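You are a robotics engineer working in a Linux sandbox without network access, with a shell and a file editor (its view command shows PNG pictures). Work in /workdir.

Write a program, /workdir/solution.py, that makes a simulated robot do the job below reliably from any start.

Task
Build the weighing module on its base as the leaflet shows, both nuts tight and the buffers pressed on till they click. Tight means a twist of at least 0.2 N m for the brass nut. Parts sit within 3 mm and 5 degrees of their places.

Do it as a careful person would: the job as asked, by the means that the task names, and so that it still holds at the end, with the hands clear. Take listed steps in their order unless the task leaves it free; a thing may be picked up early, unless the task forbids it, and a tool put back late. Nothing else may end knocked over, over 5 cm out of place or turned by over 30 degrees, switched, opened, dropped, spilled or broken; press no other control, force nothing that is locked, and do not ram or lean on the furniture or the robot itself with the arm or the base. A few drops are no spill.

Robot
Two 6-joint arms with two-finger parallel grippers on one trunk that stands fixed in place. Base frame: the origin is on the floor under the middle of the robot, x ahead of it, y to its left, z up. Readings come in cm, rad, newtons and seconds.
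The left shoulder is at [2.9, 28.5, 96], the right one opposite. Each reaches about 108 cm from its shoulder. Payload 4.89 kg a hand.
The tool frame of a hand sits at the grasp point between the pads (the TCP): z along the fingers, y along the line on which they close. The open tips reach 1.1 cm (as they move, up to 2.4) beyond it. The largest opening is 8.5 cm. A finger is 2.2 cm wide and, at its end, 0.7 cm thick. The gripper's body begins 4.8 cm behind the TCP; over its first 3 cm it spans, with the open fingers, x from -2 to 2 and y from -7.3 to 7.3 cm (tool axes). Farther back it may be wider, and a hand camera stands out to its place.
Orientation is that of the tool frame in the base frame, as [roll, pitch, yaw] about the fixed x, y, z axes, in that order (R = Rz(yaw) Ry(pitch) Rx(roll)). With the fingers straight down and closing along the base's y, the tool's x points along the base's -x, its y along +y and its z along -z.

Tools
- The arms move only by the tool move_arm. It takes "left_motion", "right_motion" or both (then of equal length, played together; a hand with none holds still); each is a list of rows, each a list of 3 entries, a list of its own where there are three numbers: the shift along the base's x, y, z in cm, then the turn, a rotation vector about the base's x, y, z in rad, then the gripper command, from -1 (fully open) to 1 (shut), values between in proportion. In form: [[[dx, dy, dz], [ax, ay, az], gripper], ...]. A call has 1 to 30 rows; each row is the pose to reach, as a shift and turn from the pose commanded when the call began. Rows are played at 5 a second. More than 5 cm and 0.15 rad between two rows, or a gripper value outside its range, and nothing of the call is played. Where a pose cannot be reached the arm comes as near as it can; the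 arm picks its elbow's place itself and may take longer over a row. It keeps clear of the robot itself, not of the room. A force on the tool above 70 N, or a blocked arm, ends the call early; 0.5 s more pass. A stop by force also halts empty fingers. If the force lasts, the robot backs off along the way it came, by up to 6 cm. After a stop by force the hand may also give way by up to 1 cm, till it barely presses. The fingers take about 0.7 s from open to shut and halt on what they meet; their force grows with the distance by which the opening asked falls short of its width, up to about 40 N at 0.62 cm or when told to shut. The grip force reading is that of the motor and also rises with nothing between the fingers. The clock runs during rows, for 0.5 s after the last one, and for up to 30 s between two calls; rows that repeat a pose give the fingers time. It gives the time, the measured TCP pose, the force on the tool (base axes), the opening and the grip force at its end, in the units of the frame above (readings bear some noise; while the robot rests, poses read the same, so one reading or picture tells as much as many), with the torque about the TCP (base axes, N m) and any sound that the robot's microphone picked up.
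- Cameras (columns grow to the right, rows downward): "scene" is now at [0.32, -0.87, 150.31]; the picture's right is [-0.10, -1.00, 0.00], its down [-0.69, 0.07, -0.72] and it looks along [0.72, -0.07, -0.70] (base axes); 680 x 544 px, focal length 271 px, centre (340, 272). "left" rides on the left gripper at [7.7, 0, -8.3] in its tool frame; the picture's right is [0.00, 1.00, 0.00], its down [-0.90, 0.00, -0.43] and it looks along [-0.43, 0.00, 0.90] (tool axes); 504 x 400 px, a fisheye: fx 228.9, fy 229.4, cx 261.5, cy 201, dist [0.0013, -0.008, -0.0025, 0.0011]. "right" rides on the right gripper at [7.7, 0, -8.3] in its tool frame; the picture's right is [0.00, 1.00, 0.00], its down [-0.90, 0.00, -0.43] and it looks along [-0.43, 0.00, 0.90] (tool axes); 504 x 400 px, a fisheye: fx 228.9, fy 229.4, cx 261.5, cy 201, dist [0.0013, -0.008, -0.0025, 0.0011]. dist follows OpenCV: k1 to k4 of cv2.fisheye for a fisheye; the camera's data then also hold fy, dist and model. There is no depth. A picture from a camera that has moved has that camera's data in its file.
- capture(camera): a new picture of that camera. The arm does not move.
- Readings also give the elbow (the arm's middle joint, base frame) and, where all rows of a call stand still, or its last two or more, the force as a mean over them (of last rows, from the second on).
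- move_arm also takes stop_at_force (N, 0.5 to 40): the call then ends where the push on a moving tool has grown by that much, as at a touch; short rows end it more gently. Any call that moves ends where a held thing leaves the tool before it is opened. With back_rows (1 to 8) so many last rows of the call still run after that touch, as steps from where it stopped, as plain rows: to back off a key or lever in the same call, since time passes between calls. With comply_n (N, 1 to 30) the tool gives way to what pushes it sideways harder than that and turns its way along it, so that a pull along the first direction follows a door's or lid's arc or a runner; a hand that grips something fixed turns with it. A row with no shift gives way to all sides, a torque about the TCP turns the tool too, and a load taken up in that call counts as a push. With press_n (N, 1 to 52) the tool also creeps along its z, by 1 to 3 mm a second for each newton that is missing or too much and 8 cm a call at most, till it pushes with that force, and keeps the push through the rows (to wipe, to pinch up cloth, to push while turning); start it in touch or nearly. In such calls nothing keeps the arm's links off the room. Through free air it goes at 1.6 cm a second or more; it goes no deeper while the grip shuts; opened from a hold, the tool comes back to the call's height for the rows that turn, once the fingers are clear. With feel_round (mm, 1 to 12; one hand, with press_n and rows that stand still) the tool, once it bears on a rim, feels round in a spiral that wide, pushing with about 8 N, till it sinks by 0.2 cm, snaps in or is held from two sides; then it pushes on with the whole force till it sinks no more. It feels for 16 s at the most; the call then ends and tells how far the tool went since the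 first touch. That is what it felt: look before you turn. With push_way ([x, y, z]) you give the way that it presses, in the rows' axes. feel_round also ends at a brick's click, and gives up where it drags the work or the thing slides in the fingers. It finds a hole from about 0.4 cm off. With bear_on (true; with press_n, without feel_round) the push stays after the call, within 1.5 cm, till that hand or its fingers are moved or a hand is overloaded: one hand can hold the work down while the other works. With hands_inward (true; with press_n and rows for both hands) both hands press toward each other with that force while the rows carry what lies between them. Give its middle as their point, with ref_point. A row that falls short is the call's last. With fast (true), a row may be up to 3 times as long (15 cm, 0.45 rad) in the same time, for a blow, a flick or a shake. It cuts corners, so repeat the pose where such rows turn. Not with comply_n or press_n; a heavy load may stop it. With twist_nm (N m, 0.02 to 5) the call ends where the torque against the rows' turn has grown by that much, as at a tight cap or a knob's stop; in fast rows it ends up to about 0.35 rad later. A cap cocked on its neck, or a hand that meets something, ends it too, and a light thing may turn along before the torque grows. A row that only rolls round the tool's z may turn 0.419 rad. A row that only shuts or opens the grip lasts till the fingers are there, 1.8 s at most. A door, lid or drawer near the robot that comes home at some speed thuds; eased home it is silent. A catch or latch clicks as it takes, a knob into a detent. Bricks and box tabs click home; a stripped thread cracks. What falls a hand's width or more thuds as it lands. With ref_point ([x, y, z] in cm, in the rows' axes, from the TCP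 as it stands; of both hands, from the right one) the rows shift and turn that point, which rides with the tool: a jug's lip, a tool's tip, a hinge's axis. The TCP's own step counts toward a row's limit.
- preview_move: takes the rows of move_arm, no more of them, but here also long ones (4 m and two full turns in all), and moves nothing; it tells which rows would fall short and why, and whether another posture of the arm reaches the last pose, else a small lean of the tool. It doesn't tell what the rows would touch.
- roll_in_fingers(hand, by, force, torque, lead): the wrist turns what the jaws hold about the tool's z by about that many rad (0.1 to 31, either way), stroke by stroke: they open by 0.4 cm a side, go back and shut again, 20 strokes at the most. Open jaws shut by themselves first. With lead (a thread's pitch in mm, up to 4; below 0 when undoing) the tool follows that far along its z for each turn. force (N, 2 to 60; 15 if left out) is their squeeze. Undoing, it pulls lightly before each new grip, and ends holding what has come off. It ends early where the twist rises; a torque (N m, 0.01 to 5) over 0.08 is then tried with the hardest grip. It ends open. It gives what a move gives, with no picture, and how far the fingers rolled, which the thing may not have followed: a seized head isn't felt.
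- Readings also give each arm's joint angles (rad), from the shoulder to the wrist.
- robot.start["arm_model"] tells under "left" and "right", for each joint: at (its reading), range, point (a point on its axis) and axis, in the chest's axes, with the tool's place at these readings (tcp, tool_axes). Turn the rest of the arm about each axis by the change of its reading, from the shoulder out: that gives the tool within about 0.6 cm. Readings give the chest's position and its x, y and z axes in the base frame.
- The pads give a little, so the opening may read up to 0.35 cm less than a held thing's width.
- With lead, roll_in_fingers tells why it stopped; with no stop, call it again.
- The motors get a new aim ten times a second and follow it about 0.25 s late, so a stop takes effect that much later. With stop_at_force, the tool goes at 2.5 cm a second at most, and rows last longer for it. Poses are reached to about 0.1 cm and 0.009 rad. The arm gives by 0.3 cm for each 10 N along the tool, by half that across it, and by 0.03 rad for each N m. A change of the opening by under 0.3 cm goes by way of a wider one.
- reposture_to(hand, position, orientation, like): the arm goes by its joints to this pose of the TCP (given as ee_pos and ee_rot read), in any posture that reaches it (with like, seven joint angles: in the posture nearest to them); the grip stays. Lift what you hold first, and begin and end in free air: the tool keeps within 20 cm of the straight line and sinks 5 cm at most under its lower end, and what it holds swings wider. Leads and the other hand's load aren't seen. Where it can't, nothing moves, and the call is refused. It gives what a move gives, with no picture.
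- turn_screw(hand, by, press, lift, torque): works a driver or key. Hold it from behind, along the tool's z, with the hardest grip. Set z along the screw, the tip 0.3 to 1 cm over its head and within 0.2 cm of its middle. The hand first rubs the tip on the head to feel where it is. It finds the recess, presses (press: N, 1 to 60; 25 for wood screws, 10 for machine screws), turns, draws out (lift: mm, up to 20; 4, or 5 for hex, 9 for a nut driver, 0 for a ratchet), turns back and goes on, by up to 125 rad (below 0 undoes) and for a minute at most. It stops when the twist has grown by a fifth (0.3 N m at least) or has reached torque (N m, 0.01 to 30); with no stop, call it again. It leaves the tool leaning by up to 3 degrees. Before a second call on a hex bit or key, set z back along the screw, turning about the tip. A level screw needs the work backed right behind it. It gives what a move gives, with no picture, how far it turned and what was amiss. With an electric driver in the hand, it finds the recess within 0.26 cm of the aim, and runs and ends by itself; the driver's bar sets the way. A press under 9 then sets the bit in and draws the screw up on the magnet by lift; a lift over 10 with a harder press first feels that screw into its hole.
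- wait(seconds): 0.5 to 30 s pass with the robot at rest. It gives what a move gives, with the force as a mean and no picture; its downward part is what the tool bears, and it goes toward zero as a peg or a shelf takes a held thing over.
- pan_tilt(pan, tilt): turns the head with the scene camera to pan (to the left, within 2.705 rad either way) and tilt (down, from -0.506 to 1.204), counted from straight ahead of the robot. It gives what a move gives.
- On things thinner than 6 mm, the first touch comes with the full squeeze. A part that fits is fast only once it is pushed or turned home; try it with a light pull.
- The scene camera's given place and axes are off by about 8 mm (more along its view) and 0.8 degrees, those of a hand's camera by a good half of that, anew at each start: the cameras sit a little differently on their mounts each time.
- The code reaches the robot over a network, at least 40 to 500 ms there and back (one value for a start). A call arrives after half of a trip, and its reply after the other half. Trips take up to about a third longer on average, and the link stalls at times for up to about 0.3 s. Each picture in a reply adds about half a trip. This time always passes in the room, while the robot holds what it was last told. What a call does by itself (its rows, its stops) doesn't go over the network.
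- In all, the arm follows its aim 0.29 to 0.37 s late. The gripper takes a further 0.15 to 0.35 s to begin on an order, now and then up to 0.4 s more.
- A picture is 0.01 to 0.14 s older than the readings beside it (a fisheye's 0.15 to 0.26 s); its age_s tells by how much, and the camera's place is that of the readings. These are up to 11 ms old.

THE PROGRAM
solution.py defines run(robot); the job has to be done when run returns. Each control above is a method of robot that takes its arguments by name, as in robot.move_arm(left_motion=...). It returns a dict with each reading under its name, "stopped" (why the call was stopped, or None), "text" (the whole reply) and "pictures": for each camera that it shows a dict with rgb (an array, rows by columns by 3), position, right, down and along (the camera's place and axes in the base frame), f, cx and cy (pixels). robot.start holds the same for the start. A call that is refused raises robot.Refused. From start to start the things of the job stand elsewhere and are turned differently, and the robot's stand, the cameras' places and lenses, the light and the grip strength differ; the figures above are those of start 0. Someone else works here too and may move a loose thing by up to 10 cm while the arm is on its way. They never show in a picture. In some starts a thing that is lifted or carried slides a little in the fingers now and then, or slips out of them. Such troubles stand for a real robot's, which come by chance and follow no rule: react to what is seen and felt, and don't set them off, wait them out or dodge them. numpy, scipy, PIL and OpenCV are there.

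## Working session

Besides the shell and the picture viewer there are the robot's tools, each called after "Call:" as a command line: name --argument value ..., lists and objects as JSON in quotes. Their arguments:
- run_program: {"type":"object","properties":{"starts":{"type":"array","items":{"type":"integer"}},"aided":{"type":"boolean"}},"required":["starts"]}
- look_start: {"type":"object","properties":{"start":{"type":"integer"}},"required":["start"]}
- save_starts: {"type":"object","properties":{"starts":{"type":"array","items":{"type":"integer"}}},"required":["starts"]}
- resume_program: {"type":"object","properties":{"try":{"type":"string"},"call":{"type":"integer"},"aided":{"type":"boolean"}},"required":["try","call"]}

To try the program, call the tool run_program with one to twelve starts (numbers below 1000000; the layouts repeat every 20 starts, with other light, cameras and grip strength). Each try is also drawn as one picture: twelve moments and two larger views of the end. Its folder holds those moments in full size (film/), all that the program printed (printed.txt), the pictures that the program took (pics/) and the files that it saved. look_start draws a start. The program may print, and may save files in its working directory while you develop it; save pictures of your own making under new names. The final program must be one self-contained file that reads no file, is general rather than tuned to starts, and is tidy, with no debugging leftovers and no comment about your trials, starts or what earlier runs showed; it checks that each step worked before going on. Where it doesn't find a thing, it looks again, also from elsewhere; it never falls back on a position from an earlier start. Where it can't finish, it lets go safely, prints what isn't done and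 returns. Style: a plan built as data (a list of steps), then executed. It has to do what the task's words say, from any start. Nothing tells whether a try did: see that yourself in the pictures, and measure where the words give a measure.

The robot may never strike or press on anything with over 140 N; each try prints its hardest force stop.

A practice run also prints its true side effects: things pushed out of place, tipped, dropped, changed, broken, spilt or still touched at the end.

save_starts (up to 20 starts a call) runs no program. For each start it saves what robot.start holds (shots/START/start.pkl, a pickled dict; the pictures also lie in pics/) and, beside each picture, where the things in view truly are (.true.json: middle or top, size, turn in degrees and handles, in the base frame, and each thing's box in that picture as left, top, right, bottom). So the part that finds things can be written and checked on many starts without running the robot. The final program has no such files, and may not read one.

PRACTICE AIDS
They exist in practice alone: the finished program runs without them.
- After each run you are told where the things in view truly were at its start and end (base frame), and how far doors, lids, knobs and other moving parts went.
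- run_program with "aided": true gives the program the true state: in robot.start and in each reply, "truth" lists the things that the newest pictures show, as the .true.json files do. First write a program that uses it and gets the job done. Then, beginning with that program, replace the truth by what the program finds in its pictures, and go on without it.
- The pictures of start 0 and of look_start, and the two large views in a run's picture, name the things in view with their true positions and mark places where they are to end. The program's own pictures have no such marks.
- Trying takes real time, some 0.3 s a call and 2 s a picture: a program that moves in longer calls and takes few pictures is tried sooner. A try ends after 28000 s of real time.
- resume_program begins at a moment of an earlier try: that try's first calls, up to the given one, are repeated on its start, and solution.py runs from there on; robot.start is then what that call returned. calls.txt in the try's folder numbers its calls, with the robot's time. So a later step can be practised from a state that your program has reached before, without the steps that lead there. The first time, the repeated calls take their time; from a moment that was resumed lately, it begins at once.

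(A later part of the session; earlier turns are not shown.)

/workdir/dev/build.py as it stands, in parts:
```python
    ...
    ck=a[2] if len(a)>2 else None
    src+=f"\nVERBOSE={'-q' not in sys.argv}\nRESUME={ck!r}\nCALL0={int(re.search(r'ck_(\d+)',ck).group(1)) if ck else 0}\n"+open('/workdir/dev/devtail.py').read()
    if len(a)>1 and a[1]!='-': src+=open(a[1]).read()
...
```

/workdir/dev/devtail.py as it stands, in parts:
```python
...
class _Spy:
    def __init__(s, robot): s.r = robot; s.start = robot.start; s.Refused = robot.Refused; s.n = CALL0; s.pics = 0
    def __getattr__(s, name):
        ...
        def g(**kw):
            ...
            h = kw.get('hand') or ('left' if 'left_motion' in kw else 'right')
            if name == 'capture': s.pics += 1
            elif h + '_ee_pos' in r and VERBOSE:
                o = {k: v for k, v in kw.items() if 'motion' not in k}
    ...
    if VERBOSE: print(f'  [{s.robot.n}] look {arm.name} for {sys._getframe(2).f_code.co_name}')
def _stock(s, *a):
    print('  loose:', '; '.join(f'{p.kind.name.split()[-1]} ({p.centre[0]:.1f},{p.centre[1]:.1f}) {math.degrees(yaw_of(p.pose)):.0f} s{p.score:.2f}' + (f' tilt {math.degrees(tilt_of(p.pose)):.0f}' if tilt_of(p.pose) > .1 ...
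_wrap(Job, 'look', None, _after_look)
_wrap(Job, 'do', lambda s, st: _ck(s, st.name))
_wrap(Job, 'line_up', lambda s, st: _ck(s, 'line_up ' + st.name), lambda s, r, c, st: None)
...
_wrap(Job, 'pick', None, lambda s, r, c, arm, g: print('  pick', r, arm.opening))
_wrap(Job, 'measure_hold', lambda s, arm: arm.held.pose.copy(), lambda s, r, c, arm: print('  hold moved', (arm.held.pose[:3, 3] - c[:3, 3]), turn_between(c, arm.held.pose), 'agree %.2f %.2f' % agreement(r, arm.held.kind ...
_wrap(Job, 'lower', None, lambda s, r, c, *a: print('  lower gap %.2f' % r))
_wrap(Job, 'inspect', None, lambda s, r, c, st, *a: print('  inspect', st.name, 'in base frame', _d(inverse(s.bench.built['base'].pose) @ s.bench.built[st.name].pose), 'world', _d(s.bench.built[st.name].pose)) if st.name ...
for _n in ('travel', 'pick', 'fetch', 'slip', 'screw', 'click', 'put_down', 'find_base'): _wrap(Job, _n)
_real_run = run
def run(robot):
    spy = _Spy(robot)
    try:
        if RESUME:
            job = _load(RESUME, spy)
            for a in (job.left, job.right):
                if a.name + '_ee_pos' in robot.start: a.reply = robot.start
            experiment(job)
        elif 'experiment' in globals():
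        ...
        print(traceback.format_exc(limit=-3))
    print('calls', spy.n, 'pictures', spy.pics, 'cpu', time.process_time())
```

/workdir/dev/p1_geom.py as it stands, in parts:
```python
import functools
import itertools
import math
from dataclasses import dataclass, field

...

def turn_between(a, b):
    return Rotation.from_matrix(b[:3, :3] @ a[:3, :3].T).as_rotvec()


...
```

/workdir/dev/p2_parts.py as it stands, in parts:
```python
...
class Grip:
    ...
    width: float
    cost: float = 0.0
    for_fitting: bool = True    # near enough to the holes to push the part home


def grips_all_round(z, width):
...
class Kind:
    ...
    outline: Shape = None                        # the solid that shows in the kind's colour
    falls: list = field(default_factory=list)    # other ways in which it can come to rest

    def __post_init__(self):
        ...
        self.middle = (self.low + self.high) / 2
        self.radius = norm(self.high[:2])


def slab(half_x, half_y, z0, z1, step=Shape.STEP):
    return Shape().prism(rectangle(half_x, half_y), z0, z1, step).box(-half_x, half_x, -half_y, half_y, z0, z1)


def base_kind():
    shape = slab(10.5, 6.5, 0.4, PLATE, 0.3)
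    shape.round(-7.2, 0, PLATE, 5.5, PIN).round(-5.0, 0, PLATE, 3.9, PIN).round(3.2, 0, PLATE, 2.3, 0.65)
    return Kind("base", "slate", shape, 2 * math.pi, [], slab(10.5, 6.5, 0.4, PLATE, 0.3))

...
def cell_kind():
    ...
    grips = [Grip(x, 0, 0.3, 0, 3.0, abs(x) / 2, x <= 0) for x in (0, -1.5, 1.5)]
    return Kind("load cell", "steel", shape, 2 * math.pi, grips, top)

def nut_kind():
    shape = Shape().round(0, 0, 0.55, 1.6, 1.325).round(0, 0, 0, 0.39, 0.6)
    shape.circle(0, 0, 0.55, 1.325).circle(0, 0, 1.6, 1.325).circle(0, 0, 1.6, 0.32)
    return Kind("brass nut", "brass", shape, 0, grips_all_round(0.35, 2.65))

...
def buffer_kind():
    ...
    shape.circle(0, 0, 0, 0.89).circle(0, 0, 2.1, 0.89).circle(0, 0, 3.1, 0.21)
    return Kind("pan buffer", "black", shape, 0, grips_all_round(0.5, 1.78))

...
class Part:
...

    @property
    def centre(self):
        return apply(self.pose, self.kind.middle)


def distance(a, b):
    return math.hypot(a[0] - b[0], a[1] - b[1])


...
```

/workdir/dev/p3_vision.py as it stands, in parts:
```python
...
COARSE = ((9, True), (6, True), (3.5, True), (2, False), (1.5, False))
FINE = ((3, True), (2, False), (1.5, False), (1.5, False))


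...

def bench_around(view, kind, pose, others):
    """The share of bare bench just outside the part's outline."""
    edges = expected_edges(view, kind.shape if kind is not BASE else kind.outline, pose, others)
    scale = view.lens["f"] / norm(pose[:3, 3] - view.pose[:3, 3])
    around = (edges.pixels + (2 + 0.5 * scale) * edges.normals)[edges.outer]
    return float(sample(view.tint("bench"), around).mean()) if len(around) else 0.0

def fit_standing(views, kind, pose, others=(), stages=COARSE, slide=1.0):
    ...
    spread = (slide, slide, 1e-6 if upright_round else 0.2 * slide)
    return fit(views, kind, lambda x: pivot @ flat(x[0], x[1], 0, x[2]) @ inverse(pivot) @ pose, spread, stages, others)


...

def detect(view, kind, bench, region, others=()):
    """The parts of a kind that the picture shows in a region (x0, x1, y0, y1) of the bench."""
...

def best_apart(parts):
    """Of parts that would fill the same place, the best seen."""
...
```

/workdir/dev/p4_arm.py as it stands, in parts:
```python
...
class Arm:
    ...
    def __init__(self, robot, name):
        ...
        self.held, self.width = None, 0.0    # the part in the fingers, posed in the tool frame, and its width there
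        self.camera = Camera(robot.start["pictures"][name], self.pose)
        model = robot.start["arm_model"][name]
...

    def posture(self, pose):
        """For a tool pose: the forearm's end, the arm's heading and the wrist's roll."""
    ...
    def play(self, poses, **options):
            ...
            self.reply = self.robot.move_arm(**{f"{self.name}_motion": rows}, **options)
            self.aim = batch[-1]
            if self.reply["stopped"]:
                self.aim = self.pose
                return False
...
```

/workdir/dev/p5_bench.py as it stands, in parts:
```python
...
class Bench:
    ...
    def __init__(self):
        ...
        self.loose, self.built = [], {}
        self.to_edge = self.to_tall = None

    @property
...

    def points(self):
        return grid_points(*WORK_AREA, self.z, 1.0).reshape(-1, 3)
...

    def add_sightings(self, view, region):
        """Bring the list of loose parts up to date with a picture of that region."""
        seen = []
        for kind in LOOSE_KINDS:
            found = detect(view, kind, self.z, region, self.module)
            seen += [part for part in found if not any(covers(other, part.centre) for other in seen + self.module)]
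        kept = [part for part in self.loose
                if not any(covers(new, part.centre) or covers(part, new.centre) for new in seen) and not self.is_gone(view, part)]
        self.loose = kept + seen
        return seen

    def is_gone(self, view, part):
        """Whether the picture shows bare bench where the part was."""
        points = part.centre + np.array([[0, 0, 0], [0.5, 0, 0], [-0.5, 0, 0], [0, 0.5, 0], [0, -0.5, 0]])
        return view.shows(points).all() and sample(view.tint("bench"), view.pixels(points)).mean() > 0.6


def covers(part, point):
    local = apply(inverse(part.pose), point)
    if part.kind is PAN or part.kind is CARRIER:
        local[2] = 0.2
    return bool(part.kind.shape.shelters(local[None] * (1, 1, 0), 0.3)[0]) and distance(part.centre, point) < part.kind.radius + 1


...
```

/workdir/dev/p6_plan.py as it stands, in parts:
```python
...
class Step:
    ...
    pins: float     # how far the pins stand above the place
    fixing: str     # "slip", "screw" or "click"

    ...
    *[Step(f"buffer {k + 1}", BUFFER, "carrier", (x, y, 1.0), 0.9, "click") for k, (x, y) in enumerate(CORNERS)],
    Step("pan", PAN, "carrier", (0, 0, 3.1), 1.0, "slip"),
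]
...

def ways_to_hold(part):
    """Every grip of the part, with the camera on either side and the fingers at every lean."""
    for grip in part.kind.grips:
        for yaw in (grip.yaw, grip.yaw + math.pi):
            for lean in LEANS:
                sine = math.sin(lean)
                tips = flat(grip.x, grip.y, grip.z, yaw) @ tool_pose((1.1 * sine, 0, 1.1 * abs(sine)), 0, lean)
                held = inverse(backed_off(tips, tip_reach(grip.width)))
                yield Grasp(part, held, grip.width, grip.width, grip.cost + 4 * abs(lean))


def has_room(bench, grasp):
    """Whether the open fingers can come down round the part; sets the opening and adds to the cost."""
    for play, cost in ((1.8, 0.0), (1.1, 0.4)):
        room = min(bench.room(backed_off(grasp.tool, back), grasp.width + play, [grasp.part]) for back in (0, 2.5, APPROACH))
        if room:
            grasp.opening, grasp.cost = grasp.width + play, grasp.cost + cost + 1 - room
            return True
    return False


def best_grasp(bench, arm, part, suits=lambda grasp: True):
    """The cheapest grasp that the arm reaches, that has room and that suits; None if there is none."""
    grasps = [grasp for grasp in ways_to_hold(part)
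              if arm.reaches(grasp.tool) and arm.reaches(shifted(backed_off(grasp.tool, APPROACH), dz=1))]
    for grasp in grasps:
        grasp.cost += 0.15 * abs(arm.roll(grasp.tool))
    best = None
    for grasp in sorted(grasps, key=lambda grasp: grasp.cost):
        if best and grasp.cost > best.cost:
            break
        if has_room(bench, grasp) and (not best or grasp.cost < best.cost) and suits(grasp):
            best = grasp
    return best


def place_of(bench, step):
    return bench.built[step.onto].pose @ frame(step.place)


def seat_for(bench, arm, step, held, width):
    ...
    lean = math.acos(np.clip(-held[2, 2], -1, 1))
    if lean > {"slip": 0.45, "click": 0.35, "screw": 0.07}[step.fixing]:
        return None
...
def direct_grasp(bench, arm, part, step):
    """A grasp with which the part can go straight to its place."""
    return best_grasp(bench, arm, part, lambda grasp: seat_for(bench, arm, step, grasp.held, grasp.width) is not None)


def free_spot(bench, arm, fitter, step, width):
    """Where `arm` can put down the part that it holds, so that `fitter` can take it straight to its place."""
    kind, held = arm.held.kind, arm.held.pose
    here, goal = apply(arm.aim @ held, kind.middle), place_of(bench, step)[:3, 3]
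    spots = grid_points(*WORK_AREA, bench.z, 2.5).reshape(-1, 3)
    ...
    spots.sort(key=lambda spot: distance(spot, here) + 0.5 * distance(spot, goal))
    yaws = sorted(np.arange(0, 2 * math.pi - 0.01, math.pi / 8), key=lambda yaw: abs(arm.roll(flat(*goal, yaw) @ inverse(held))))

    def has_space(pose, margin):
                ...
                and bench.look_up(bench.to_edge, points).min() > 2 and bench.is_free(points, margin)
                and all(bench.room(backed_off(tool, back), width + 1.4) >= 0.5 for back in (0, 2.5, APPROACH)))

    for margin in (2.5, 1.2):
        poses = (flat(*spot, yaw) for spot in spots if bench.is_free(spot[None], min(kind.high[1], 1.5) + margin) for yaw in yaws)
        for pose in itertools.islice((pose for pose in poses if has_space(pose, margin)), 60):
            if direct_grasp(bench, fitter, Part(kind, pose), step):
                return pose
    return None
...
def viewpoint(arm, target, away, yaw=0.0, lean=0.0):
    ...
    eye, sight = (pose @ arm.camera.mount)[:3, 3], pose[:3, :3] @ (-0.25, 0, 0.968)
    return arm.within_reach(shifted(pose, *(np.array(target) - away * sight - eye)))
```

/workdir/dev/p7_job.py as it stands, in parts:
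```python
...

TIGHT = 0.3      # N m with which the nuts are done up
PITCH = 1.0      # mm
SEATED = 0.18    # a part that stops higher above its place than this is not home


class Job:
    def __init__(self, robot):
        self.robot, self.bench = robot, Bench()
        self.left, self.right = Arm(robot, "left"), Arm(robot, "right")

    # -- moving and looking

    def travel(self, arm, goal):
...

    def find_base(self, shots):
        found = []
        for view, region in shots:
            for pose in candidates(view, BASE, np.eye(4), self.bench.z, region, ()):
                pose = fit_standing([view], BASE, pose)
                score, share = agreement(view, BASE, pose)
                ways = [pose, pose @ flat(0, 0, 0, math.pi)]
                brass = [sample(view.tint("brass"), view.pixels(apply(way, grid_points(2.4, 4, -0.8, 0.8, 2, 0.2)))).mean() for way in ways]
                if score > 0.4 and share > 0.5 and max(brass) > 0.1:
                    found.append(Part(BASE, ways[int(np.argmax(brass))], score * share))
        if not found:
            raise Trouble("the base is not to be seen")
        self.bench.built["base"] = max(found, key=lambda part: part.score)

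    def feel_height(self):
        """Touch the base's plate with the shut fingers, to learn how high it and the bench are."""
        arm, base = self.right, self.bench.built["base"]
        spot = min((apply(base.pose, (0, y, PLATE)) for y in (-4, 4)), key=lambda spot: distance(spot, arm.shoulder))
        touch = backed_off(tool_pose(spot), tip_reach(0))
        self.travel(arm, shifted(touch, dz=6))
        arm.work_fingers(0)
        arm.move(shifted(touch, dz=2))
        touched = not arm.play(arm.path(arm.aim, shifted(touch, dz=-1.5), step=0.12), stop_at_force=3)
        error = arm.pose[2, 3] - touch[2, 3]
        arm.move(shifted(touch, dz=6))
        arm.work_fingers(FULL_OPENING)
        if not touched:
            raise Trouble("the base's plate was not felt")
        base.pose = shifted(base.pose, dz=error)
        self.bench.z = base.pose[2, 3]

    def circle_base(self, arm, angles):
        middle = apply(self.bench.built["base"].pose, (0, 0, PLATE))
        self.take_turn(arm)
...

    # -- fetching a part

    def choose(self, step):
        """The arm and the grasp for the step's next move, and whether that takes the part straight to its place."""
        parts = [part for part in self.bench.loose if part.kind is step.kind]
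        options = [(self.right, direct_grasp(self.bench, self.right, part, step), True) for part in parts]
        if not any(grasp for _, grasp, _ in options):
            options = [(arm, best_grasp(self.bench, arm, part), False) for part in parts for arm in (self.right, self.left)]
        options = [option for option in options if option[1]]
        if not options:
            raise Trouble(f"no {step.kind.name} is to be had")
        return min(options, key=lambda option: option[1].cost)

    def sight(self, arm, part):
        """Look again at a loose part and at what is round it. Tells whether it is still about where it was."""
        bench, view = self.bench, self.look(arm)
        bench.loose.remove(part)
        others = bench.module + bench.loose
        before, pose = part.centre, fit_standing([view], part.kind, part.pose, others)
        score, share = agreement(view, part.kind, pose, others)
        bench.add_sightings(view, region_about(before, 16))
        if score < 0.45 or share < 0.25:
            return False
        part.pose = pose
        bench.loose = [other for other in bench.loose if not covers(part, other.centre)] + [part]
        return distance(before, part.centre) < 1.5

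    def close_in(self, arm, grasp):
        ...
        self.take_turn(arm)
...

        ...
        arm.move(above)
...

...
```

```bash
cd /workdir/dev; python - <<'E'
s=open('p2_parts.py').read()
s=s.replace('''    falls: list = field(default_factory=list)    # other ways in which it can come to rest
''','''    falls: tuple = ()                            # the tilts at which a round part rests when it has fallen
''')
s=s.replace('''        self.radius = norm(self.high[:2])
''','''        self.radius = norm(self.high[:2])

    def depth(self, tilt):
        """How far a round part, so tilted, reaches below its middle."""
        return max(r * math.sin(tilt) + (self.middle[2] - z) * math.cos(tilt)
                   for _, _, z0, z1, r0, r1 in self.shape.rounds for z, r in ((z0, r0), (z1, r1)))

    def resting(self, tilt):
        """The part's pose when it rests at that tilt, its middle over the origin."""
        return frame((0, 0, self.depth(tilt)), (0, tilt, 0)) @ frame(-self.middle) if tilt else np.eye(4)
''')
s=s.replace('''grips_all_round(0.35, 2.65))''','''grips_all_round(0.35, 2.65), falls=(0.65, math.pi / 2, math.pi))''')
s=s.replace('''.circle(0, 0, 1.6, 0.32)''','''.circle(0, 0, 1.6, 0.32).circle(0, 0, 0, 0.6).circle(0, 0, 0, 0.32)''')
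s=s.replace('''grips_all_round(0.5, 1.78))''','''grips_all_round(0.5, 1.78), falls=(math.pi / 2,))''')
s=s.replace('''        return apply(self.pose, self.kind.middle)
''','''        return apply(self.pose, self.kind.middle)

    @property
    def fallen(self):
        return tilt_of(self.pose) > 0.4
''')
open('p2_parts.py','w').write(s)
s=open('p1_geom.py').read()
s=s.replace("from dataclasses import dataclass, field","from dataclasses import dataclass")
s=s.replace('''def turn_between(a, b):''','''def about(pivot, change, pose):
    """The pose after a change that is given in the pivot's frame."""
    return pivot @ change @ inverse(pivot) @ pose


def turn_between(a, b):''')
open('p1_geom.py','w').write(s)

s=open('p3_vision.py').read()
s=s.replace('''FINE = ((3, True), (2, False), (1.5, False), (1.5, False))
''','''FINE = ((3, False), (2, False), (1.5, False), (1.5, False))
''')
s=s.replace('''    return fit(views, kind, lambda x: pivot @ flat(x[0], x[1], 0, x[2]) @ inverse(pivot) @ pose, spread, stages, others)
''','''    return fit(views, kind, lambda x: about(pivot, flat(x[0], x[1], 0, x[2]), pose), spread, stages, others)


def fit_free(views, kind, pose, others):
    """The pose of a part that may also sit high or askew."""
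    pivot, tilt = frame(apply(pose, kind.middle)), 0.03 if kind.radius > 3 else 0.003
    spread = (0.4, 0.4, 0.4, tilt, tilt, 0.1 if kind.period else 1e-6)
    poses = [fit(views, kind, lambda x: about(pivot, frame(x[:3], x[3:]), pose), spread, stages, others) for stages in (FINE, COARSE)]
    return max(poses, key=lambda pose: sum(agreement(view, kind, pose, others)[0] for view in views))


def fit_held(view, held, width):
    """Where the picture has the part in the fingers, which may have slid or swung between the pads."""
    kind, start = held.kind, view.tool @ held.pose
    pads = view.tool @ frame((0, 0, tip_reach(width) - 0.8))

    def best(starts, spread, stages):
        poses = [fit([view], kind, lambda x: about(pads, frame(x[:3], x[3:]), pose), spread, each) for pose in starts for each in stages]
        return max(((agreement(view, kind, pose)[0], pose) for pose in poses), key=lambda pair: pair[0])

    firm_score, firm = best([start], (0.3, 0.03, 0.03, 0.003, 0.005, 0.01), (FINE, COARSE))
    slides = [frame((x, 0, z), (0, swing, 0)) for x, z, swing in ((0, 0.6, 0), (0.6, 0.3, 0), (-0.6, 0.3, 0), (0, 0.2, 0.2), (0, 0.2, -0.2))]
    loose_spread = (0.5, 0.03, 0.5, 0.003, 0.2, 0.01)
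    score, loose = max(best([firm], loose_spread, [FINE]), best([about(pads, slide, start) for slide in slides], loose_spread, [COARSE + FINE[2:]]),
                       key=lambda pair: pair[0])
    ends = np.array([kind.low, kind.high]) * (1, 1, 1) if kind.period else np.array([(0, 0, 0), (0, 0, kind.high[2])])
    slid = np.linalg.norm(apply(loose, ends) - apply(firm, ends), axis=1).max() > 0.25 and score > firm_score + 0.02
    return (loose, score) if slid else (firm, firm_score)
''')
s=s.replace("np.array([kind.low, kind.high]) * (1, 1, 1) if","np.array([kind.low, kind.high]) if")
a=s.index("def detect("); b=s.index("def best_apart")
s=s[:a]+'''def detect(view, kind, level, region, others=(), tilts=(0,), ground="bench"):
    """The parts of a kind that the picture shows resting at one of the tilts, in a region (x0, x1, y0, y1)."""
    parts = []
    for tilt in tilts:
        for pose in candidates(view, kind, kind.resting(tilt), level, region, others):
            ways = [pose]
            if kind is CELL or 0 < tilt < 3:
                ways.append(about(frame(apply(pose, kind.middle)), flat(0, 0, 0, math.pi), pose))
            ways = [fit_standing([view], kind, way, others) for way in ways]
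            pose = max(ways, key=lambda way: ends_match(view, kind, way, others) if kind is CELL else agreement(view, kind, way, others)[0])
            score, share = agreement(view, kind, pose, others)
            if score > (0.45 if kind.period else 0.58) and share > 0.6 and ground_around(view, kind, pose, others, ground) > 0.5:
                parts.append(Part(kind, pose, score - 0.05 * bool(tilt)))
    return best_apart(parts)


'''+s[b:]
s=s.replace('''def bench_around(view, kind, pose, others):
    """The share of bare bench just outside the part's outline."""
    edges = expected_edges(view, kind.shape if kind is not BASE else kind.outline, pose, others)''','''def ground_around(view, kind, pose, others, ground):
    """The share of the ground's colour just outside the part's outline."""
    edges = expected_edges(view, kind.shape, pose, others)''').replace('''sample(view.tint("bench"), around)''','''sample(view.tint(ground), around)''')
open('p3_vision.py','w').write(s)

s=open('p4_arm.py').read()
s=s.replace('''        self.camera = Camera(''','''        self.heard = ""
        self.camera = Camera(''')
s=s.replace('''    def posture(self, pose):''','''    @property
    def gripping(self):
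        return self.held is not None and self.opening > max(self.width - 0.6, 0.08)

    def posture(self, pose):''')
s=s.replace('''            self.aim = batch[-1]
''','''            self.aim = batch[-1]
            self.heard += str(self.reply.get("sound", ""))
''')
open('p4_arm.py','w').write(s)

s=open('p5_bench.py').read()
s=s.replace('''    def points(self):''','''    def move_module(self, pose):
        """The base is at this pose now, and all that is built on it has gone along."""
        change = pose @ inverse(self.built["base"].pose)
        for part in self.module:
            part.pose = change @ part.pose

    def points(self):''')
a=s.index("    def add_sightings("); b=s.index("    def is_gone")
s=s[:a]+'''    def add_sightings(self, view, region):
        """Bring the list of loose parts up to date with a picture of that region."""
        seen = []
        for kind in LOOSE_KINDS:
            tilts = (0,) + (kind.falls if kind in self.lost else ())
            found = detect(view, kind, self.z, region, self.module, tilts)
            seen += [part for part in found if not any(covers(other, part.centre) for other in seen + self.module)]
            if kind in self.lost:
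                base = self.built["base"]
                found = detect(view, kind, self.z + PLATE, region_about(base.centre, 11), self.module, tilts, "slate")
                seen += [part for part in found if covers(base, part.centre) and self.is_free(part.centre[None], 0, [base] + self.loose)]
        kept = [part for part in self.loose
                if not any(covers(new, part.centre) or covers(part, new.centre) for new in seen) and not self.is_gone(view, part)]
        self.loose = kept + seen

'''+s[b:]
s=s.replace('''        self.to_edge = self.to_tall = None
''','''        self.lost = set()    # kinds of which one may have fallen
        self.to_edge = self.to_tall = None
''')
s=s.replace('''    local = apply(inverse(part.pose), point)
    if part.kind is PAN or part.kind is CARRIER:
        local[2] = 0.2
    return bool(part.kind.shape.shelters(local[None] * (1, 1, 0), 0.3)[0]) and distance(part.centre, point) < part.kind.radius + 1
''','''    """Whether the part takes up that place, seen from above."""
    if part.kind.period == 0:
        return distance(part.centre, point) < part.kind.high[0] + 0.5
    return bool(part.kind.shape.shelters(apply(inverse(part.pose), point)[None] * (1, 1, 0), 0.3)[0])
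''')
open('p5_bench.py','w').write(s)

s=open('p6_plan.py').read()
s=s.replace('''# "slip", "screw" or "click"''','''# "slip", "screw", "click" or "lay"''').replace('''(0, 0, 3.1), 1.0, "slip")''','''(0, 0, 3.1), 1.0, "lay")''')
s=s.replace('''    cost: float

''','''    cost: float
    for_fitting: bool = False

''')
a=s.index("def ways_to_hold("); b=s.index("def has_room")
s=s[:a]+'''def ways_to_hold(part):
    """Every grip of an upright part, with the camera on either side and the fingers at every lean."""
    for grip in part.kind.grips:
        for yaw in (grip.yaw, grip.yaw + math.pi):
            for lean in LEANS:
                sine = math.sin(lean)
                tips = flat(grip.x, grip.y, grip.z, yaw) @ tool_pose((1.1 * sine, 0, 1.1 * abs(sine)), 0, lean)
                held = inverse(backed_off(tips, tip_reach(grip.width)))
                yield Grasp(part, held, grip.width, grip.width, grip.cost + 4 * abs(lean), grip.for_fitting)


def ways_to_set_up(part):
    """Grasps of a fallen round part from which a swing of the hand stands it up, or lays an upturned one on its side."""
    kind, tilt, axis = part.kind, tilt_of(part.pose), part.pose[:3, 2]
    width, upturned = kind.grips[0].width, tilt > 2.5
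    next_tilt = math.pi / 2 if upturned else 0.0
    for heading in np.arange(0, 2 * math.pi, math.pi / 6) if upturned else [math.atan2(axis[1], axis[0])]:
        for side, lean in itertools.product((1, -1), (0, 0.3, -0.3, 0.55, -0.55, 0.7, -0.7, -0.87, -1.02)):
            next_lean = lean + side * (tilt - next_tilt)
            if not -1.05 < next_lean < 0.72:
                continue
            # The pads' corners just clear the ground, both before the swing and after it.
            ups = np.array([tool_pose((0, 0, 0), 0, each)[2, [0, 2]] for each in (lean, next_lean)])
            heights = -1.1 * np.abs(ups[:, 0]) + (kind.depth(tilt), kind.depth(next_tilt)) - 0.18
            x, z = np.linalg.solve(ups, heights)
            tool = tool_pose(part.centre, heading + (side < 0) * math.pi, lean) @ frame((-x, 0, -z - tip_reach(width)))
            yield Grasp(part, inverse(tool) @ part.pose, width, width, 2 + 2 * max(lean, next_lean, 0.55))


def rest_for(held):
    """The pose, about the origin, in which a part that is held so is best put down."""
    lean = math.atan2(held.pose[0, 2], -held.pose[2, 2])
    if abs(lean) < 1.3:
        return np.eye(4)
    pose = tool_pose((0, 0, 0), 0, math.copysign(math.pi / 2, lean) - lean) @ held.pose
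    return shifted(pose, *((0, 0, held.kind.depth(math.pi / 2)) - apply(pose, held.kind.middle)))


'''+s[b:]
s=s.replace("    grasps = [grasp for grasp in ways_to_hold(part)\n","    grasps = [grasp for grasp in (ways_to_set_up if part.fallen else ways_to_hold)(part)\n")
s=s.replace('''{"slip": 0.45, "click": 0.35, "screw": 0.07}''','''{"slip": 0.35, "lay": 0.45, "click": 0.25, "screw": 0.07}''')
s=s.replace('''    return best_grasp(bench, arm, part, lambda grasp: seat_for(bench, arm, step, grasp.held, grasp.width) is not None)''','''    return best_grasp(bench, arm, part, lambda grasp: grasp.for_fitting and seat_for(bench, arm, step, grasp.held, grasp.width) is not None)''')
s=s.replace('''    kind, held = arm.held.kind, arm.held.pose
''','''    kind, held, rest = arm.held.kind, arm.held.pose, rest_for(arm.held)
''')
s=s.replace("abs(arm.roll(flat(*goal, yaw) @ inverse(held)))","abs(arm.roll(flat(*goal, yaw) @ rest @ inverse(held)))")
s=s.replace("poses = (flat(*spot, yaw) for spot","poses = (flat(*spot, yaw) @ rest for spot")
s=s.replace('''            if direct_grasp(bench, fitter, Part(kind, pose), step):
''','''            part = Part(kind, pose)
            if best_grasp(bench, fitter, part) if part.fallen else direct_grasp(bench, fitter, part, step):
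''')
s=s.replace("def free_spot(bench, arm, fitter, step, width):","def free_spot(bench, arm, fitter, step):").replace("backed_off(tool, back), width + 1.4)","backed_off(tool, back), arm.width + 1.4)")
s+='''

def viewpoint_over(bench, arm, grasp):
    """Back along the fingers from the grasp, as far as the hand needs with its present opening."""
    poses = [arm.within_reach(backed_off(grasp.tool, APPROACH + more), 0.2) for more in (0, 2, 4, 7)]
    return next((pose for pose in poses if is_clear(bench, arm, pose, 0.6)), poses[-1])
'''
open('p6_plan.py','w').write(s.replace("sight - eye)))\n\n\n\n\ndef","sight - eye)))\n\n\ndef")+"\n\n")
E
cat > t6.py <<'E'
exec(open('/workdir/dev/lib.py').read())
for kind in (NUT,BUFFER):
    for tilt in kind.falls:
        part=Part(kind,flat(80,-30,0,0.3)@kind.resting(tilt))
        for g in list(ways_to_set_up(part))[:8]:
            h=Part(kind,g.held); rest=rest_for(h); t2=rest@inverse(g.held)
            tips=np.array([(-1.1,0,tip_reach(g.width)),(1.1,0,tip_reach(g.width))])
            z0,z1=kind.shape.rounds[0][2:4]; ax=apply(g.held,[(0,0,z) for z in np.linspace(z0,z1,21)])
            inside=((np.abs(ax[:,0])<1.1)&(ax[:,2]<tip_reach(g.width))).mean()*(z1-z0)
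            print(kind.name,'%.2f'%tilt,'tips',apply(g.tool,tips)[:,2].round(2),apply(t2,tips)[:,2].round(2),'body %.1f %.1f'%(apply(g.tool,HAND_BODY)[:,2].min(),apply(t2,HAND_BODY)[:,2].min()),'next tilt %.2f'%tilt_of(rest),'y up %.2f'%t2[2,1],'overlap %.2f'%inside,'cost %.1f'%g.cost)
E
python t6.py
```

```text
brass nut 0.65 tips [0.18 0.18] [1.51 0.18] body 7.3 2.4 next tilt 0.00 y up -0.00 overlap 0.70 cost 3.3
brass nut 0.65 tips [0.18 0.83] [0.93 0.18] body 6.7 6.0 next tilt 0.00 y up -0.00 overlap 1.05 cost 3.1
brass nut 0.65 tips [0.18 1.33] [0.4  0.18] body 5.8 7.2 next tilt 0.00 y up -0.00 overlap 1.05 cost 3.1
brass nut 0.65 tips [0.18 1.6 ] [0.18 0.29] body 5.1 7.3 next tilt 0.00 y up -0.00 overlap 1.05 cost 3.1
brass nut 0.65 tips [0.18 1.86] [0.18 0.66] body 4.1 7.0 next tilt 0.00 y up -0.00 overlap 1.05 cost 3.1
brass nut 0.65 tips [0.18 2.05] [0.18 0.98] body 3.2 6.5 next tilt 0.00 y up -0.00 overlap 1.05 cost 3.1
brass nut 0.65 tips [0.18 0.18] [0.18 1.51] body 7.3 5.3 next tilt 0.00 y up -0.00 overlap 0.70 cost 3.1
brass nut 0.65 tips [0.83 0.18] [0.18 0.93] body 6.6 6.6 next tilt 0.00 y up -0.00 overlap 1.05 cost 3.1
brass nut 1.57 tips [0.18 1.86] [1.6  0.18] body 4.1 1.8 next tilt 0.00 y up 0.00 overlap 0.95 cost 3.4
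brass nut 1.57 tips [0.18 2.05] [1.33 0.18] body 3.2 3.7 next tilt 0.00 y up 0.00 overlap 0.95 cost 3.1
brass nut 1.57 tips [1.33 0.18] [0.18 2.06] body 3.7 3.2 next tilt 0.00 y up -0.00 overlap 1.05 cost 3.1
brass nut 1.57 tips [1.6  0.18] [0.18 1.86] body 1.8 4.1 next tilt 0.00 y up -0.00 overlap 1.05 cost 3.4
brass nut 3.14 tips [0.18 1.86] [1.6  0.18] body 4.1 1.8 next tilt 1.57 y up -0.00 overlap 0.55 cost 3.4
brass nut 3.14 tips [0.18 2.05] [1.33 0.18] body 3.2 3.7 next tilt 1.57 y up -0.00 overlap 0.85 cost 3.1
brass nut 3.14 tips [1.33 0.18] [0.18 2.06] body 3.7 3.2 next tilt 1.57 y up 0.00 overlap 0.45 cost 3.1
brass nut 3.14 tips [1.6  0.18] [0.18 1.86] body 1.8 4.1 next tilt 1.57 y up 0.00 overlap 0.40 cost 3.4
brass nut 3.14 tips [0.18 1.86] [1.6  0.18] body 4.1 1.8 next tilt 1.57 y up -0.00 overlap 0.55 cost 3.4
brass nut 3.14 tips [0.18 2.05] [1.33 0.18] body 3.2 3.7 next tilt 1.57 y up -0.00 overlap 0.85 cost 3.1
brass nut 3.14 tips [1.33 0.18] [0.18 2.06] body 3.7 3.2 next tilt 1.57 y up -0.00 overlap 0.45 cost 3.1
brass nut 3.14 tips [1.6  0.18] [0.18 1.86] body 1.8 4.1 next tilt 1.57 y up -0.00 overlap 0.40 cost 3.4
pan buffer 1.57 tips [0.18 1.86] [1.6  0.18] body 4.1 1.8 next tilt 0.00 y up 0.00 overlap 1.10 cost 3.4
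pan buffer 1.57 tips [0.18 2.05] [1.33 0.18] body 3.2 3.7 next tilt 0.00 y up 0.00 overlap 1.20 cost 3.1
pan buffer 1.57 tips [1.33 0.18] [0.18 2.06] body 3.7 3.2 next tilt 0.00 y up -0.00 overlap 1.20 cost 3.1
pan buffer 1.57 tips [1.6  0.18] [0.18 1.86] body 1.8 4.1 next tilt 0.00 y up -0.00 overlap 1.10 cost 3.4
```

```bash
cd /workdir/dev; sed -i 's/2 + 2 \* max(lean, next_lean, 0.55))/2 + 2 * max(lean, next_lean, 0.55) + 0.1 * lean)/' p6_plan.py; python - <<'E'
s=open('p7_job.py').read()
head=s[:s.index("    # -- fetching a part")]
head=head.replace('''TIGHT = 0.3      # N m with which the nuts are done up
PITCH = 1.0      # mm
SEATED = 0.18    # a part that stops higher above its place than this is not home
''','''TIGHT = 0.3      # N m with which the nuts are done up
PITCH = 1.0      # mm
SEATED = 0.3     # a part that stops higher above its place than this is not home
TRIES = 6        # for each step
''')
head=head.replace('''    def find_base(self, shots):
        found = []
        for view, region in shots:
            for pose in candidates(view, BASE, np.eye(4), self.bench.z, region, ()):
                pose = fit_standing([view], BASE, pose)
                score, share = agreement(view, BASE, pose)
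                ways = [pose, pose @ flat(0, 0, 0, math.pi)]
                brass = [sample(view.tint("brass"), view.pixels(apply(way, grid_points(2.4, 4, -0.8, 0.8, 2, 0.2)))).mean() for way in ways]
                if score > 0.4 and share > 0.5 and max(brass) > 0.1:
                    found.append(Part(BASE, ways[int(np.argmax(brass))], score * share))
        if not found:
            raise Trouble("the base is not to be seen")
        self.bench.built["base"] = max(found, key=lambda part: part.score)
''','''    def find_base(self, shots):
        """Its brass stop tells which way round the base stands; once built on, it is taken to have kept that way."""
        known, found = self.bench.built.get("base"), []
        for view, region in shots:
            for pose in candidates(view, BASE, np.eye(4), self.bench.z, region, ()):
                pose = fit_standing([view], BASE, pose)
                score, share = agreement(view, BASE, pose)
                ways = [pose, pose @ flat(0, 0, 0, math.pi)]
                stop = grid_points(2.4, 4, -0.8, 0.8, 2, 0.2)
                signs = [way[:3, 0] @ known.pose[:3, 0] if known else sample(view.tint("brass"), view.pixels(apply(way, stop))).mean()
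                         for way in ways]
                if score > 0.4 and share > 0.5 and max(signs) > 0.1:
                    found.append(Part(BASE, ways[int(np.argmax(signs))], score * share))
        if not found:
            raise Trouble("the base is not to be seen")
        best = max(found, key=lambda part: part.score)
        self.bench.built.setdefault("base", best)
        self.bench.move_module(best.pose)

    def track_base(self, views, fitted=()):
        """See whether the base, which stands loose, is still where it was, and follow it."""
        bench, base = self.bench, self.bench.built["base"]
        others = bench.module[1:] + bench.loose + list(fitted)
        pose = fit_standing(views, BASE, base.pose, others, COARSE, 0.3)
        score, share = max(agreement(view, BASE, pose, others) for view in views)
        if share > 0.25 and score < 0.4:
            self.base_astray = True
            raise Trouble("the base is not where it was")
        if share > 0.25:
            ends = [(-8, 0, 0), (8, 0, 0)]
            moved = np.linalg.norm(apply(pose, ends) - apply(base.pose, ends), axis=1).max() > 0.17
            bench.move_module(blend(base.pose, pose, 1.0 if moved else 0.3))
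''')
head=head.replace('''Arm(robot, "right")

''','''Arm(robot, "right")
        self.base_astray = False

''',1)
tail='''    # -- fetching a part

    def search(self, kind):
        """Look over the bench again, then round the module from all sides, until a part of the kind shows."""
        bench = self.bench
        bench.lost.add(kind)
        for view, region in self.survey():
            bench.add_sightings(view, region)
        middle = bench.built["base"].centre
        for arm, dx, dy, yaw in ((self.right, 0, -14, -1.6), (self.right, 12, 0, 2.6), (self.right, 0, 14, 1.6), (self.right, -12, 0, 0),
                                 (self.right, 8, -32, 1.0), (self.left, 8, 30, -1.0)):
            if any(part.kind is kind for part in bench.loose):
                return
            self.take_turn(arm)
            target = (middle[0] + dx, middle[1] + dy, bench.z)
            bench.add_sightings(self.look_from(arm, viewpoint(arm, target, 25, yaw)), region_about(target, 22))

    def choose(self, step):
        """The arm and the grasp for the step's next move, and whether that takes the part straight to its place."""
        if not any(part.kind is step.kind for part in self.bench.loose):
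            self.search(step.kind)
        parts = [part for part in self.bench.loose if part.kind is step.kind]
        options = [(self.right, direct_grasp(self.bench, self.right, part, step), True) for part in parts]
        if not any(grasp for _, grasp, _ in options):
            options = [(arm, best_grasp(self.bench, arm, part), False) for part in parts for arm in (self.right, self.left)]
        options = [option for option in options if option[1]]
        if not options:
            self.bench.loose = [part for part in self.bench.loose if part not in parts]
            raise Trouble(f"no {step.kind.name} is to be had")
        return min(options, key=lambda option: option[1].cost - 2 * option[1].part.score)

    def sight(self, arm, part):
        """Look again at a loose part and at what is round it. Tells whether it is still about where it was."""
        bench, view = self.bench, self.look(arm)
        bench.loose.remove(part)
        others = bench.module + bench.loose
        before, pose = part.centre, fit_standing([view], part.kind, part.pose, others)
        score, share = agreement(view, part.kind, pose, others)
        bench.add_sightings(view, region_about(before, 16))
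        if score < 0.45 or share < 0.25:
            return False
        if any(other.kind is part.kind and covers(part, other.centre) and other.score > score + 0.05
               and abs(tilt_of(other.pose) - tilt_of(pose)) > 0.4 for other in bench.loose):
            return False
        part.pose = pose
        bench.loose = [other for other in bench.loose if not covers(part, other.centre)] + [part]
        return distance(before, part.centre) < 1.5

    def close_in(self, arm, grasp):
        """Bring the open hand over the part and look. Tells whether the grasp still holds good."""
        self.take_turn(arm)
        self.travel(arm, viewpoint_over(self.bench, arm, grasp))
        arm.work_fingers(grasp.opening)
        return self.sight(arm, grasp.part) and arm.reaches(grasp.tool, 0.2) and has_room(self.bench, grasp)

    def pick(self, arm, grasp):
        """Come down round the part, see that it is there, take it and lift it. Tells whether that worked."""
        part, above = grasp.part, backed_off(grasp.tool, APPROACH)
        arm.work_fingers(grasp.opening)
        arm.move(above)
        if arm.move(backed_off(grasp.tool, 3.2), grasp.tool, step=0.4, stop_at_force=8) and self.sight(arm, part):
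            off = inverse(arm.pose) @ grasp.tool
            if norm(off[:2, 3]) < 0.5 and norm(turn_between(np.eye(4), off)) < 0.12:
                if norm(off[:2, 3]) > 0.15:
                    arm.move(grasp.tool, step=0.1, stop_at_force=8)
                    off = inverse(arm.pose) @ grasp.tool
                arm.work_fingers(0)
                if -0.45 < arm.opening - grasp.width < 0.15 and arm.opening > 0.03:
                    self.bench.loose.remove(part)
                    arm.held, arm.width = Part(part.kind, shifted(grasp.held, off[0, 3], 0, off[2, 3])), grasp.width
                    if not arm.move(arm.within_reach(shifted(arm.aim, dz=2.0), 0.2), step=0.7):
                        raise Trouble(f"the {part.kind.name} slipped as it was lifted")
                    return True
                arm.work_fingers(max(grasp.opening, arm.opening + 1))
        arm.move(above, step=1.5)
        self.bench.add_sightings(self.look(arm), region_about(part.centre, 16))
        return False

    def measure_hold(self, arm):
        """Look at the part in the fingers and bring its pose there up to date."""
        view, held = self.look(arm), arm.held
        pose, score = fit_held(view, held, arm.width)
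        if not arm.gripping or score < 0.35:
            raise Trouble(f"the {held.kind.name} is not in the fingers as it should be")
        held.pose = inverse(view.tool) @ pose
        return view

    def let_go(self, arm, back):
        """Open the fingers a little and draw them away."""
        arm.work_fingers(arm.width + 1.2)
        arm.held = None
        arm.move(arm.within_reach(backed_off(arm.aim, back), 0.2), step=1.5)

    def put_down(self, arm, step):
        """Set the held part on a free spot from which the right hand can fit it."""
        kind, pose = arm.held.kind, free_spot(self.bench, arm, self.right, step)
        if pose is None:
            raise Trouble(f"no free spot for the {kind.name}")
        self.travel(arm, arm.within_reach(shifted(pose, dz=2.5) @ inverse(arm.held.pose), 0.2))
        with contextlib.suppress(Trouble):
            self.measure_hold(arm)
        tool = pose @ inverse(arm.held.pose)
        arm.move(arm.within_reach(shifted(tool, dz=2.0), 0.2))
        near = shifted(tool, dz=0.5)
        arm.play(arm.path(arm.aim, near, step=0.4) + arm.path(near, shifted(tool, dz=-0.2), step=0.1), stop_at_force=4)
        if not arm.gripping:
            raise Trouble(f"the {kind.name} slipped out of the fingers")
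        self.let_go(arm, APPROACH)
        self.bench.loose.append(Part(kind, pose))

    def fetch(self, step):
        """Get a part for the step into the right hand, if need be by way of a better spot."""
        for _ in range(8):
            arm, grasp, direct = self.choose(step)
            if self.close_in(arm, grasp) and self.pick(arm, grasp):
                if direct:
                    return
                self.put_down(arm, step)
        raise Trouble(f"the {step.kind.name} could not be fetched")

    # -- fitting a part

    def seat(self, step):
        arm = self.right
        seat = seat_for(self.bench, arm, step, arm.held.pose, arm.width)
        if seat is None:
            raise Trouble(f"the {step.kind.name} is held badly for its place")
        return seat

    def line_up(self, step):
        """Hold the part just above its pins; gives the tool pose at which it is home."""
        arm = self.right
        for move, height in ((self.travel, 2.0), (Arm.move, HOVER)):
            move(arm, arm.within_reach(shifted(self.seat(step), dz=step.pins + height) @ inverse(arm.held.pose), 0.1))
            view = self.measure_hold(arm)
            self.track_base([view], [Part(step.kind, view.tool @ arm.held.pose)])
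        home = self.seat(step) @ inverse(arm.held.pose)
        arm.move(shifted(home, dz=step.pins + HOVER - 0.3))
        return home

    def gap(self, home):
        """How far above its place the held part is."""
        arm = self.right
        if not arm.gripping:
            raise Trouble(f"the {arm.held.kind.name} slipped out of the fingers")
        return arm.pose[2, 3] - home[2, 3]

    def lower(self, step, home, force):
        """Down along the pins until the part bears on something."""
        arm, heights = self.right, [step.pins + 0.3, step.pins - 0.3, 0.3, -0.3]
        rows = arm.path(arm.aim, shifted(home, dz=heights[0]))
        for start, end, length in zip(heights, heights[1:], (0.1, 0.3, 0.1)):
            rows += arm.path(shifted(home, dz=start), shifted(home, dz=end), step=length)
        arm.play(rows, stop_at_force=force)

    def lift_off(self, step, home, why):
        arm = self.right
        arm.move(shifted(arm.aim, dz=step.pins + HOVER - self.gap(home)), step=0.5)
        raise Trouble(f"the {step.kind.name} {why}")

    def ease_on(self, step, home, depth):
        """Slide the part down its pins to `depth` above home, feeling for the way where it catches."""
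        self.lower(step, home, 6)
        for _ in range(3):
            if self.gap(home) >= depth:
                self.right.press(10, feel_round=3, push_way=[0, 0, -1])
        if self.gap(home) >= depth:
            self.lift_off(step, home, "did not go onto its pins")

    def slip(self, step, home):
        """Put a part with two holes on a stud and a dowel, and square it up within their play."""
        arm = self.right
        self.ease_on(step, home, SEATED)
        pins = frame(apply(arm.pose @ arm.held.pose, step.kind.holes))
        arm.move(about(pins, frame(turn=turn_between(arm.pose, home)), arm.pose), stop_at_force=6)
        arm.play(arm.path(arm.aim, shifted(arm.aim, dz=-0.5), step=0.1), stop_at_force=3)

    def lay(self, step, home):
        """Set the pan on the buffers, whose cones draw it into place."""
        self.lower(step, home, 4)
        if self.gap(home) > 0.55:
            self.lift_off(step, home, "did not go over the buffers' tips")

    def holds_fast(self):
        """Pull lightly at the part in the fingers."""
        arm = self.right
        start = arm.pose
        stuck = not arm.play(arm.path(start, shifted(start, dz=0.7), step=0.08), stop_at_force=6)
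        return stuck and arm.gripping and arm.pose[2, 3] - start[2, 3] < 0.25

    def screw(self, step, home):
        arm = self.right
        self.ease_on(step, home, step.pins - 0.17)
        stud = frame(apply(arm.aim @ arm.held.pose, (0, 0, 0)))
        angles = np.arange(0.13, arm.roll(arm.aim) + Arm.WRIST_LIMIT - 0.3, 0.13)
        turns = list(itertools.takewhile(lambda pose: arm.slack(pose) > 0, (about(stud, flat(0, 0, 0, -angle), arm.aim) for angle in angles)))
        arm.press(5, turns, twist_nm=0.15)
        if not self.holds_fast():
            self.lift_off(step, home, "did not take its thread")
        self.centre_on_nut()
        for _ in range(5):
            if arm.use("roll_in_fingers", by=31, lead=PITCH, torque=TIGHT)["stopped"] and self.is_tight():
                return
        raise Trouble("the nut did not get tight")

    def centre_on_nut(self):
        """Take hold of the nut anew if it is off the hand's axis."""
        arm, grip = self.right, NUT.grips[0]
        off = apply(arm.held.pose, (0, 0, grip.z)) - (0, 0, tip_reach(grip.width))
        if abs(off[0]) > 0.12 or abs(off[2]) > 0.2:
            arm.work_fingers(arm.width + 1.0)
            arm.held.pose = shifted(arm.held.pose, -off[0], 0, -off[2])
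            arm.move(arm.pose @ frame((off[0], 0, off[2])), step=0.1, stop_at_force=6)

    def is_tight(self):
        """Twist the nut by small steps and read whether it bears the torque."""
        arm = self.right
        arm.grip = 1 - 2 * arm.opening / FULL_OPENING
        arm.work_fingers(0)
        torques = []
        while len(torques) < 12 and max(torques, default=0) < TIGHT - 0.02 and arm.roll(arm.aim) > -Arm.WRIST_LIMIT:
            arm.play([arm.aim @ flat(0, 0, 0, 0.03)] * 2)
            torques.append(arm.read("moment")[2])
        return len(torques) > 0 and (max(torques) >= TIGHT - 0.02 or np.mean(torques[-3:]) > 0.22)

    def click(self, step, home):
        arm = self.right
        arm.heard = ""
        self.ease_on(step, home, step.pins - 0.17)
        for force in (14, 22, 30, 38):
            if "click" not in arm.heard:
                arm.press(force, push_way=[0, 0, -1])
        arm.press(2, push_way=[0, 0, -1])
        if not self.holds_fast():
            self.lift_off(step, home, "did not click")

    def inspect(self, step):
        """Look from two sides at a part that has been fitted, and note where it truly sits."""
        arm, bench = self.right, self.bench
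        part = Part(step.kind, place_of(bench, step))
        bench.built[step.name] = part
        views = [self.look(arm)]
        heading, yaw = arm.posture(arm.aim)[1], arm.unwound(arm.aim)[6]
        views.append(self.look_from(arm, viewpoint(arm, part.centre, 19, yaw + math.copysign(1.5, heading - yaw))))
        del bench.built[step.name]
        self.track_base(views, [part])
        place, others = place_of(bench, step), bench.module + bench.loose
        part.pose = fit_free(views, part.kind, place, others)
        part.score = max(agreement(view, part.kind, part.pose, others)[0] for view in views)
        error = inverse(place) @ part.pose
        self.note = (error, part.score, [agreement(view, part.kind, part.pose, others) for view in views])
        part.pose = place @ flat(error[0, 3], error[1, 3], 0, yaw_of(error))
        bench.built[step.name] = part

    # -- the steps, and what is done when one goes wrong

    def recover(self, step):
        """Empty the hands and find out again where things are."""
        for arm in (self.right, self.left):
            if arm.held and arm.gripping:
                self.put_down(arm, step)
            elif arm.held:
                kind, spot = arm.held.kind, arm.aim[:3, 3]
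                self.bench.lost.add(kind)
                arm.held = None
                arm.move(arm.within_reach(shifted(arm.aim, dz=5)))
                arm.work_fingers(FULL_OPENING)
                self.bench.add_sightings(self.look_from(arm, viewpoint(arm, (*spot[:2], self.bench.z), 27)), region_about(spot, 22))
        if self.base_astray:
            self.find_base(self.survey())
            self.base_astray = False

    def do(self, step):
        """Carry out a step, trying again where it goes wrong. Tells whether it is done."""
        for _ in range(TRIES):
            try:
                self.recover(step)
                self.fetch(step)
                getattr(self, step.fixing)(step, self.line_up(step))
                self.let_go(self.right, step.pins + 3)
                self.inspect(step)
                return True
            except Trouble as trouble:
                print(f"{step.name}: {trouble}")
        return False

    def finish(self):
        """Leave both hands empty and clear of the bench."""
        for arm in (self.right, self.left):
            with contextlib.suppress(Trouble):
                self.park(arm)


'''
open('p7_job.py','w').write(head+tail)
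open('p8_run.py','w').write('''def run(robot):
    job = Job(robot)
    job.prepare()
    for step in PLAN:
        if not job.do(step):
            break
    job.finish()
''')
s=open('p1_geom.py').read().replace("import functools","import contextlib\nimport functools"); open('p1_geom.py','w').write(s)
s=open('p2_parts.py').read()
s=s.replace('''    falls: tuple = ()  ''','''    holes: tuple = (0, 0, 0)                     # midway between the holes that take the pins
    falls: tuple = ()  ''').replace("grips, top)","grips, top, (-4.1, 0, 0))")
open('p2_parts.py','w').write(s)

s=open('devtail.py').read()
s=s.replace('''_wrap(Job, 'lower', None, lambda s, r, c, *a: print('  lower gap %.2f' % r))''','''_wrap(Job, 'lower', None, lambda s, r, c, st, home, f: print('  lower gap %.2f' % (s.right.pose[2, 3] - home[2, 3])))
for _n in ('slip', 'lay', 'click', 'screw'): _wrap(Job, _n, None, lambda s, r, c, st, home: print('  fitted, off home', s.right.pose[:3, 3] - home[:3, 3], turn_between(home, s.right.pose)))
_wrap(Job, 'track_base', lambda s, *a: s.bench.built['base'].pose.copy(), lambda s, r, c, *a: print('  base moved', _d(inverse(c) @ s.bench.built['base'].pose)) if norm((c - s.bench.built['base'].pose)[:3, 3]) > 0.05 else None)
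_wrap(Job, 'search', None, _stock)
_wrap(Job, 'recover', lambda s, *a: bool(s.left.held or s.right.held), lambda s, r, c, *a: _stock(s) if c else None)''')
s=s.replace('''print('  inspect', st.name, 'in base frame', _d(inverse(s.bench.built['base'].pose) @ s.bench.built[st.name].pose), 'world', _d(s.bench.built[st.name].pose))''','''print('  inspect', st.name, 'err', _d(s.note[0]), np.array(s.note[2]).ravel().round(2), 'in base frame', _d(inverse(s.bench.built['base'].pose) @ s.bench.built[st.name].pose), 'world', _d(s.bench.built[st.name].pose))''')
s=s.replace("for _n in ('travel', 'pick', 'fetch', 'slip', 'screw', 'click', 'put_down', 'find_base')","for _n in ('travel', 'pick', 'fetch', 'put_down', 'find_base')")
s=s.replace("s.n = CALL0; s.pics = 0","s.n = CALL0; s.pics = 0; s.truth = None; s.t0 = time.time()")
s=s.replace("            if name == 'capture': s.pics += 1\n","            if name == 'capture': s.pics += 1; s.truth = r.get('truth')\n")
s=s.replace('''def _stock(s, *a):''','''    if s.robot.truth:
        T = s.robot.truth; T = T['things'] if isinstance(T, dict) else T
        near = [t for t in T if distance(t['centre'], arm.aim[:3, 3]) < 9 and t['name'] == getattr(s, 'now', '')]
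        print('  truth', '; '.join(f"{t['name']} {t['centre']} yaw {t['yaw']} tilt {t['tilt']}" for t in near))
def _stock(s, *a):''')
s=s.replace("_wrap(Job, 'do', lambda s, st: _ck(s, st.name))","_wrap(Job, 'do', lambda s, st: (setattr(s, 'now', st.kind.name), _ck(s, st.name)))")
s=s.replace("'agree %.2f %.2f' % agreement(r, arm.held.kind, r.tool @ arm.held.pose))","'agree %.2f %.2f' % agreement(r, arm.held.kind, r.tool @ arm.held.pose), 'centre', Part(arm.held.kind, r.tool @ arm.held.pose).centre.round(2))")
s=s.replace("'cpu', time.process_time())","'cpu', round(time.process_time()), 'real', round(time.time() - spy.t0))")
open('devtail.py','w').write(s)
E
python build.py dev; sed -n 1,40p t4.py
```

```text
1705 lines
exec(open('/workdir/dev/lib.py').read())
from layouts import layout
BASES={1:(85.2,-11),6:(85.2,-16),9:(85.2,-16),10:(85.2,-11),11:(85.2,-16),12:(90.2,-11),13:(90.2,-21),14:(85.2,-16),16:(85.2,-11)}
def setup(s):
    class R: start=pickle.load(open(f'/workdir/shots/{s}/start.pkl','rb'))
    job=Job(R); b=job.bench
    for t in layout(s):
        if t['name']=='module base': BASES[s]=t['centre'][:2]
        if t['name'] in _KINDS: b.loose.append(Part(_KINDS[t['name']],flat(*t['centre'][:2],74,np.radians(t['yaw']))))
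    bx,by=BASES[s]; b.built['base']=Part(BASE,flat(bx,by,74,-math.pi/2))
    P=grid_points(*b.MAP_AREA,74,b.MAP_STEP)
    b.to_edge=np.maximum(0,np.minimum(P[...,0]-(bx-25),by+38-P[...,1]))
    b.to_tall=np.hypot(np.maximum(0,bx+18-P[...,0]),np.maximum(0,np.abs(P[...,1]-by)-21))
    return job
if __name__=='__main__':
  for s in map(int,sys.argv[1:]) if sys.argv[1:] else range(20):
    job=setup(s); b=job.bench; out=[]; t0=time.time()
    for st in PLAN:
        try:
            for k in range(3):
                arm,g,direct=job.choose(st); b.loose.remove(g.part)
                lean=math.acos(min(1,-g.tool[2,2]))
                if direct:
                    seat=seat_for(b,arm,st,g.held,g.width); b.built[st.name]=Part(st.kind,seat); out.append(f'{st.kind.name.split()[-1][:3]}{lean:.1f}'); break
                arm.held=Part(st.kind,g.held); arm.aim=g.tool
                sp=free_spot(b,arm,job.right,st,g.width); arm.held=None
                if sp is None: raise Trouble('no spot')
                out.append(f'[{arm.name[0]}{lean:.1f} w{g.width}>{sp[0,3]:.0f},{sp[1,3]:.0f}]'); b.loose.append(Part(st.kind,sp))
        except Trouble as e:
            out.append(f'FAIL({st.name}: {e})'); b.built[st.name]=Part(st.kind,place_of(b,st))
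    print(s,' '.join(out),'%.0fs'%(time.time()-t0))
```

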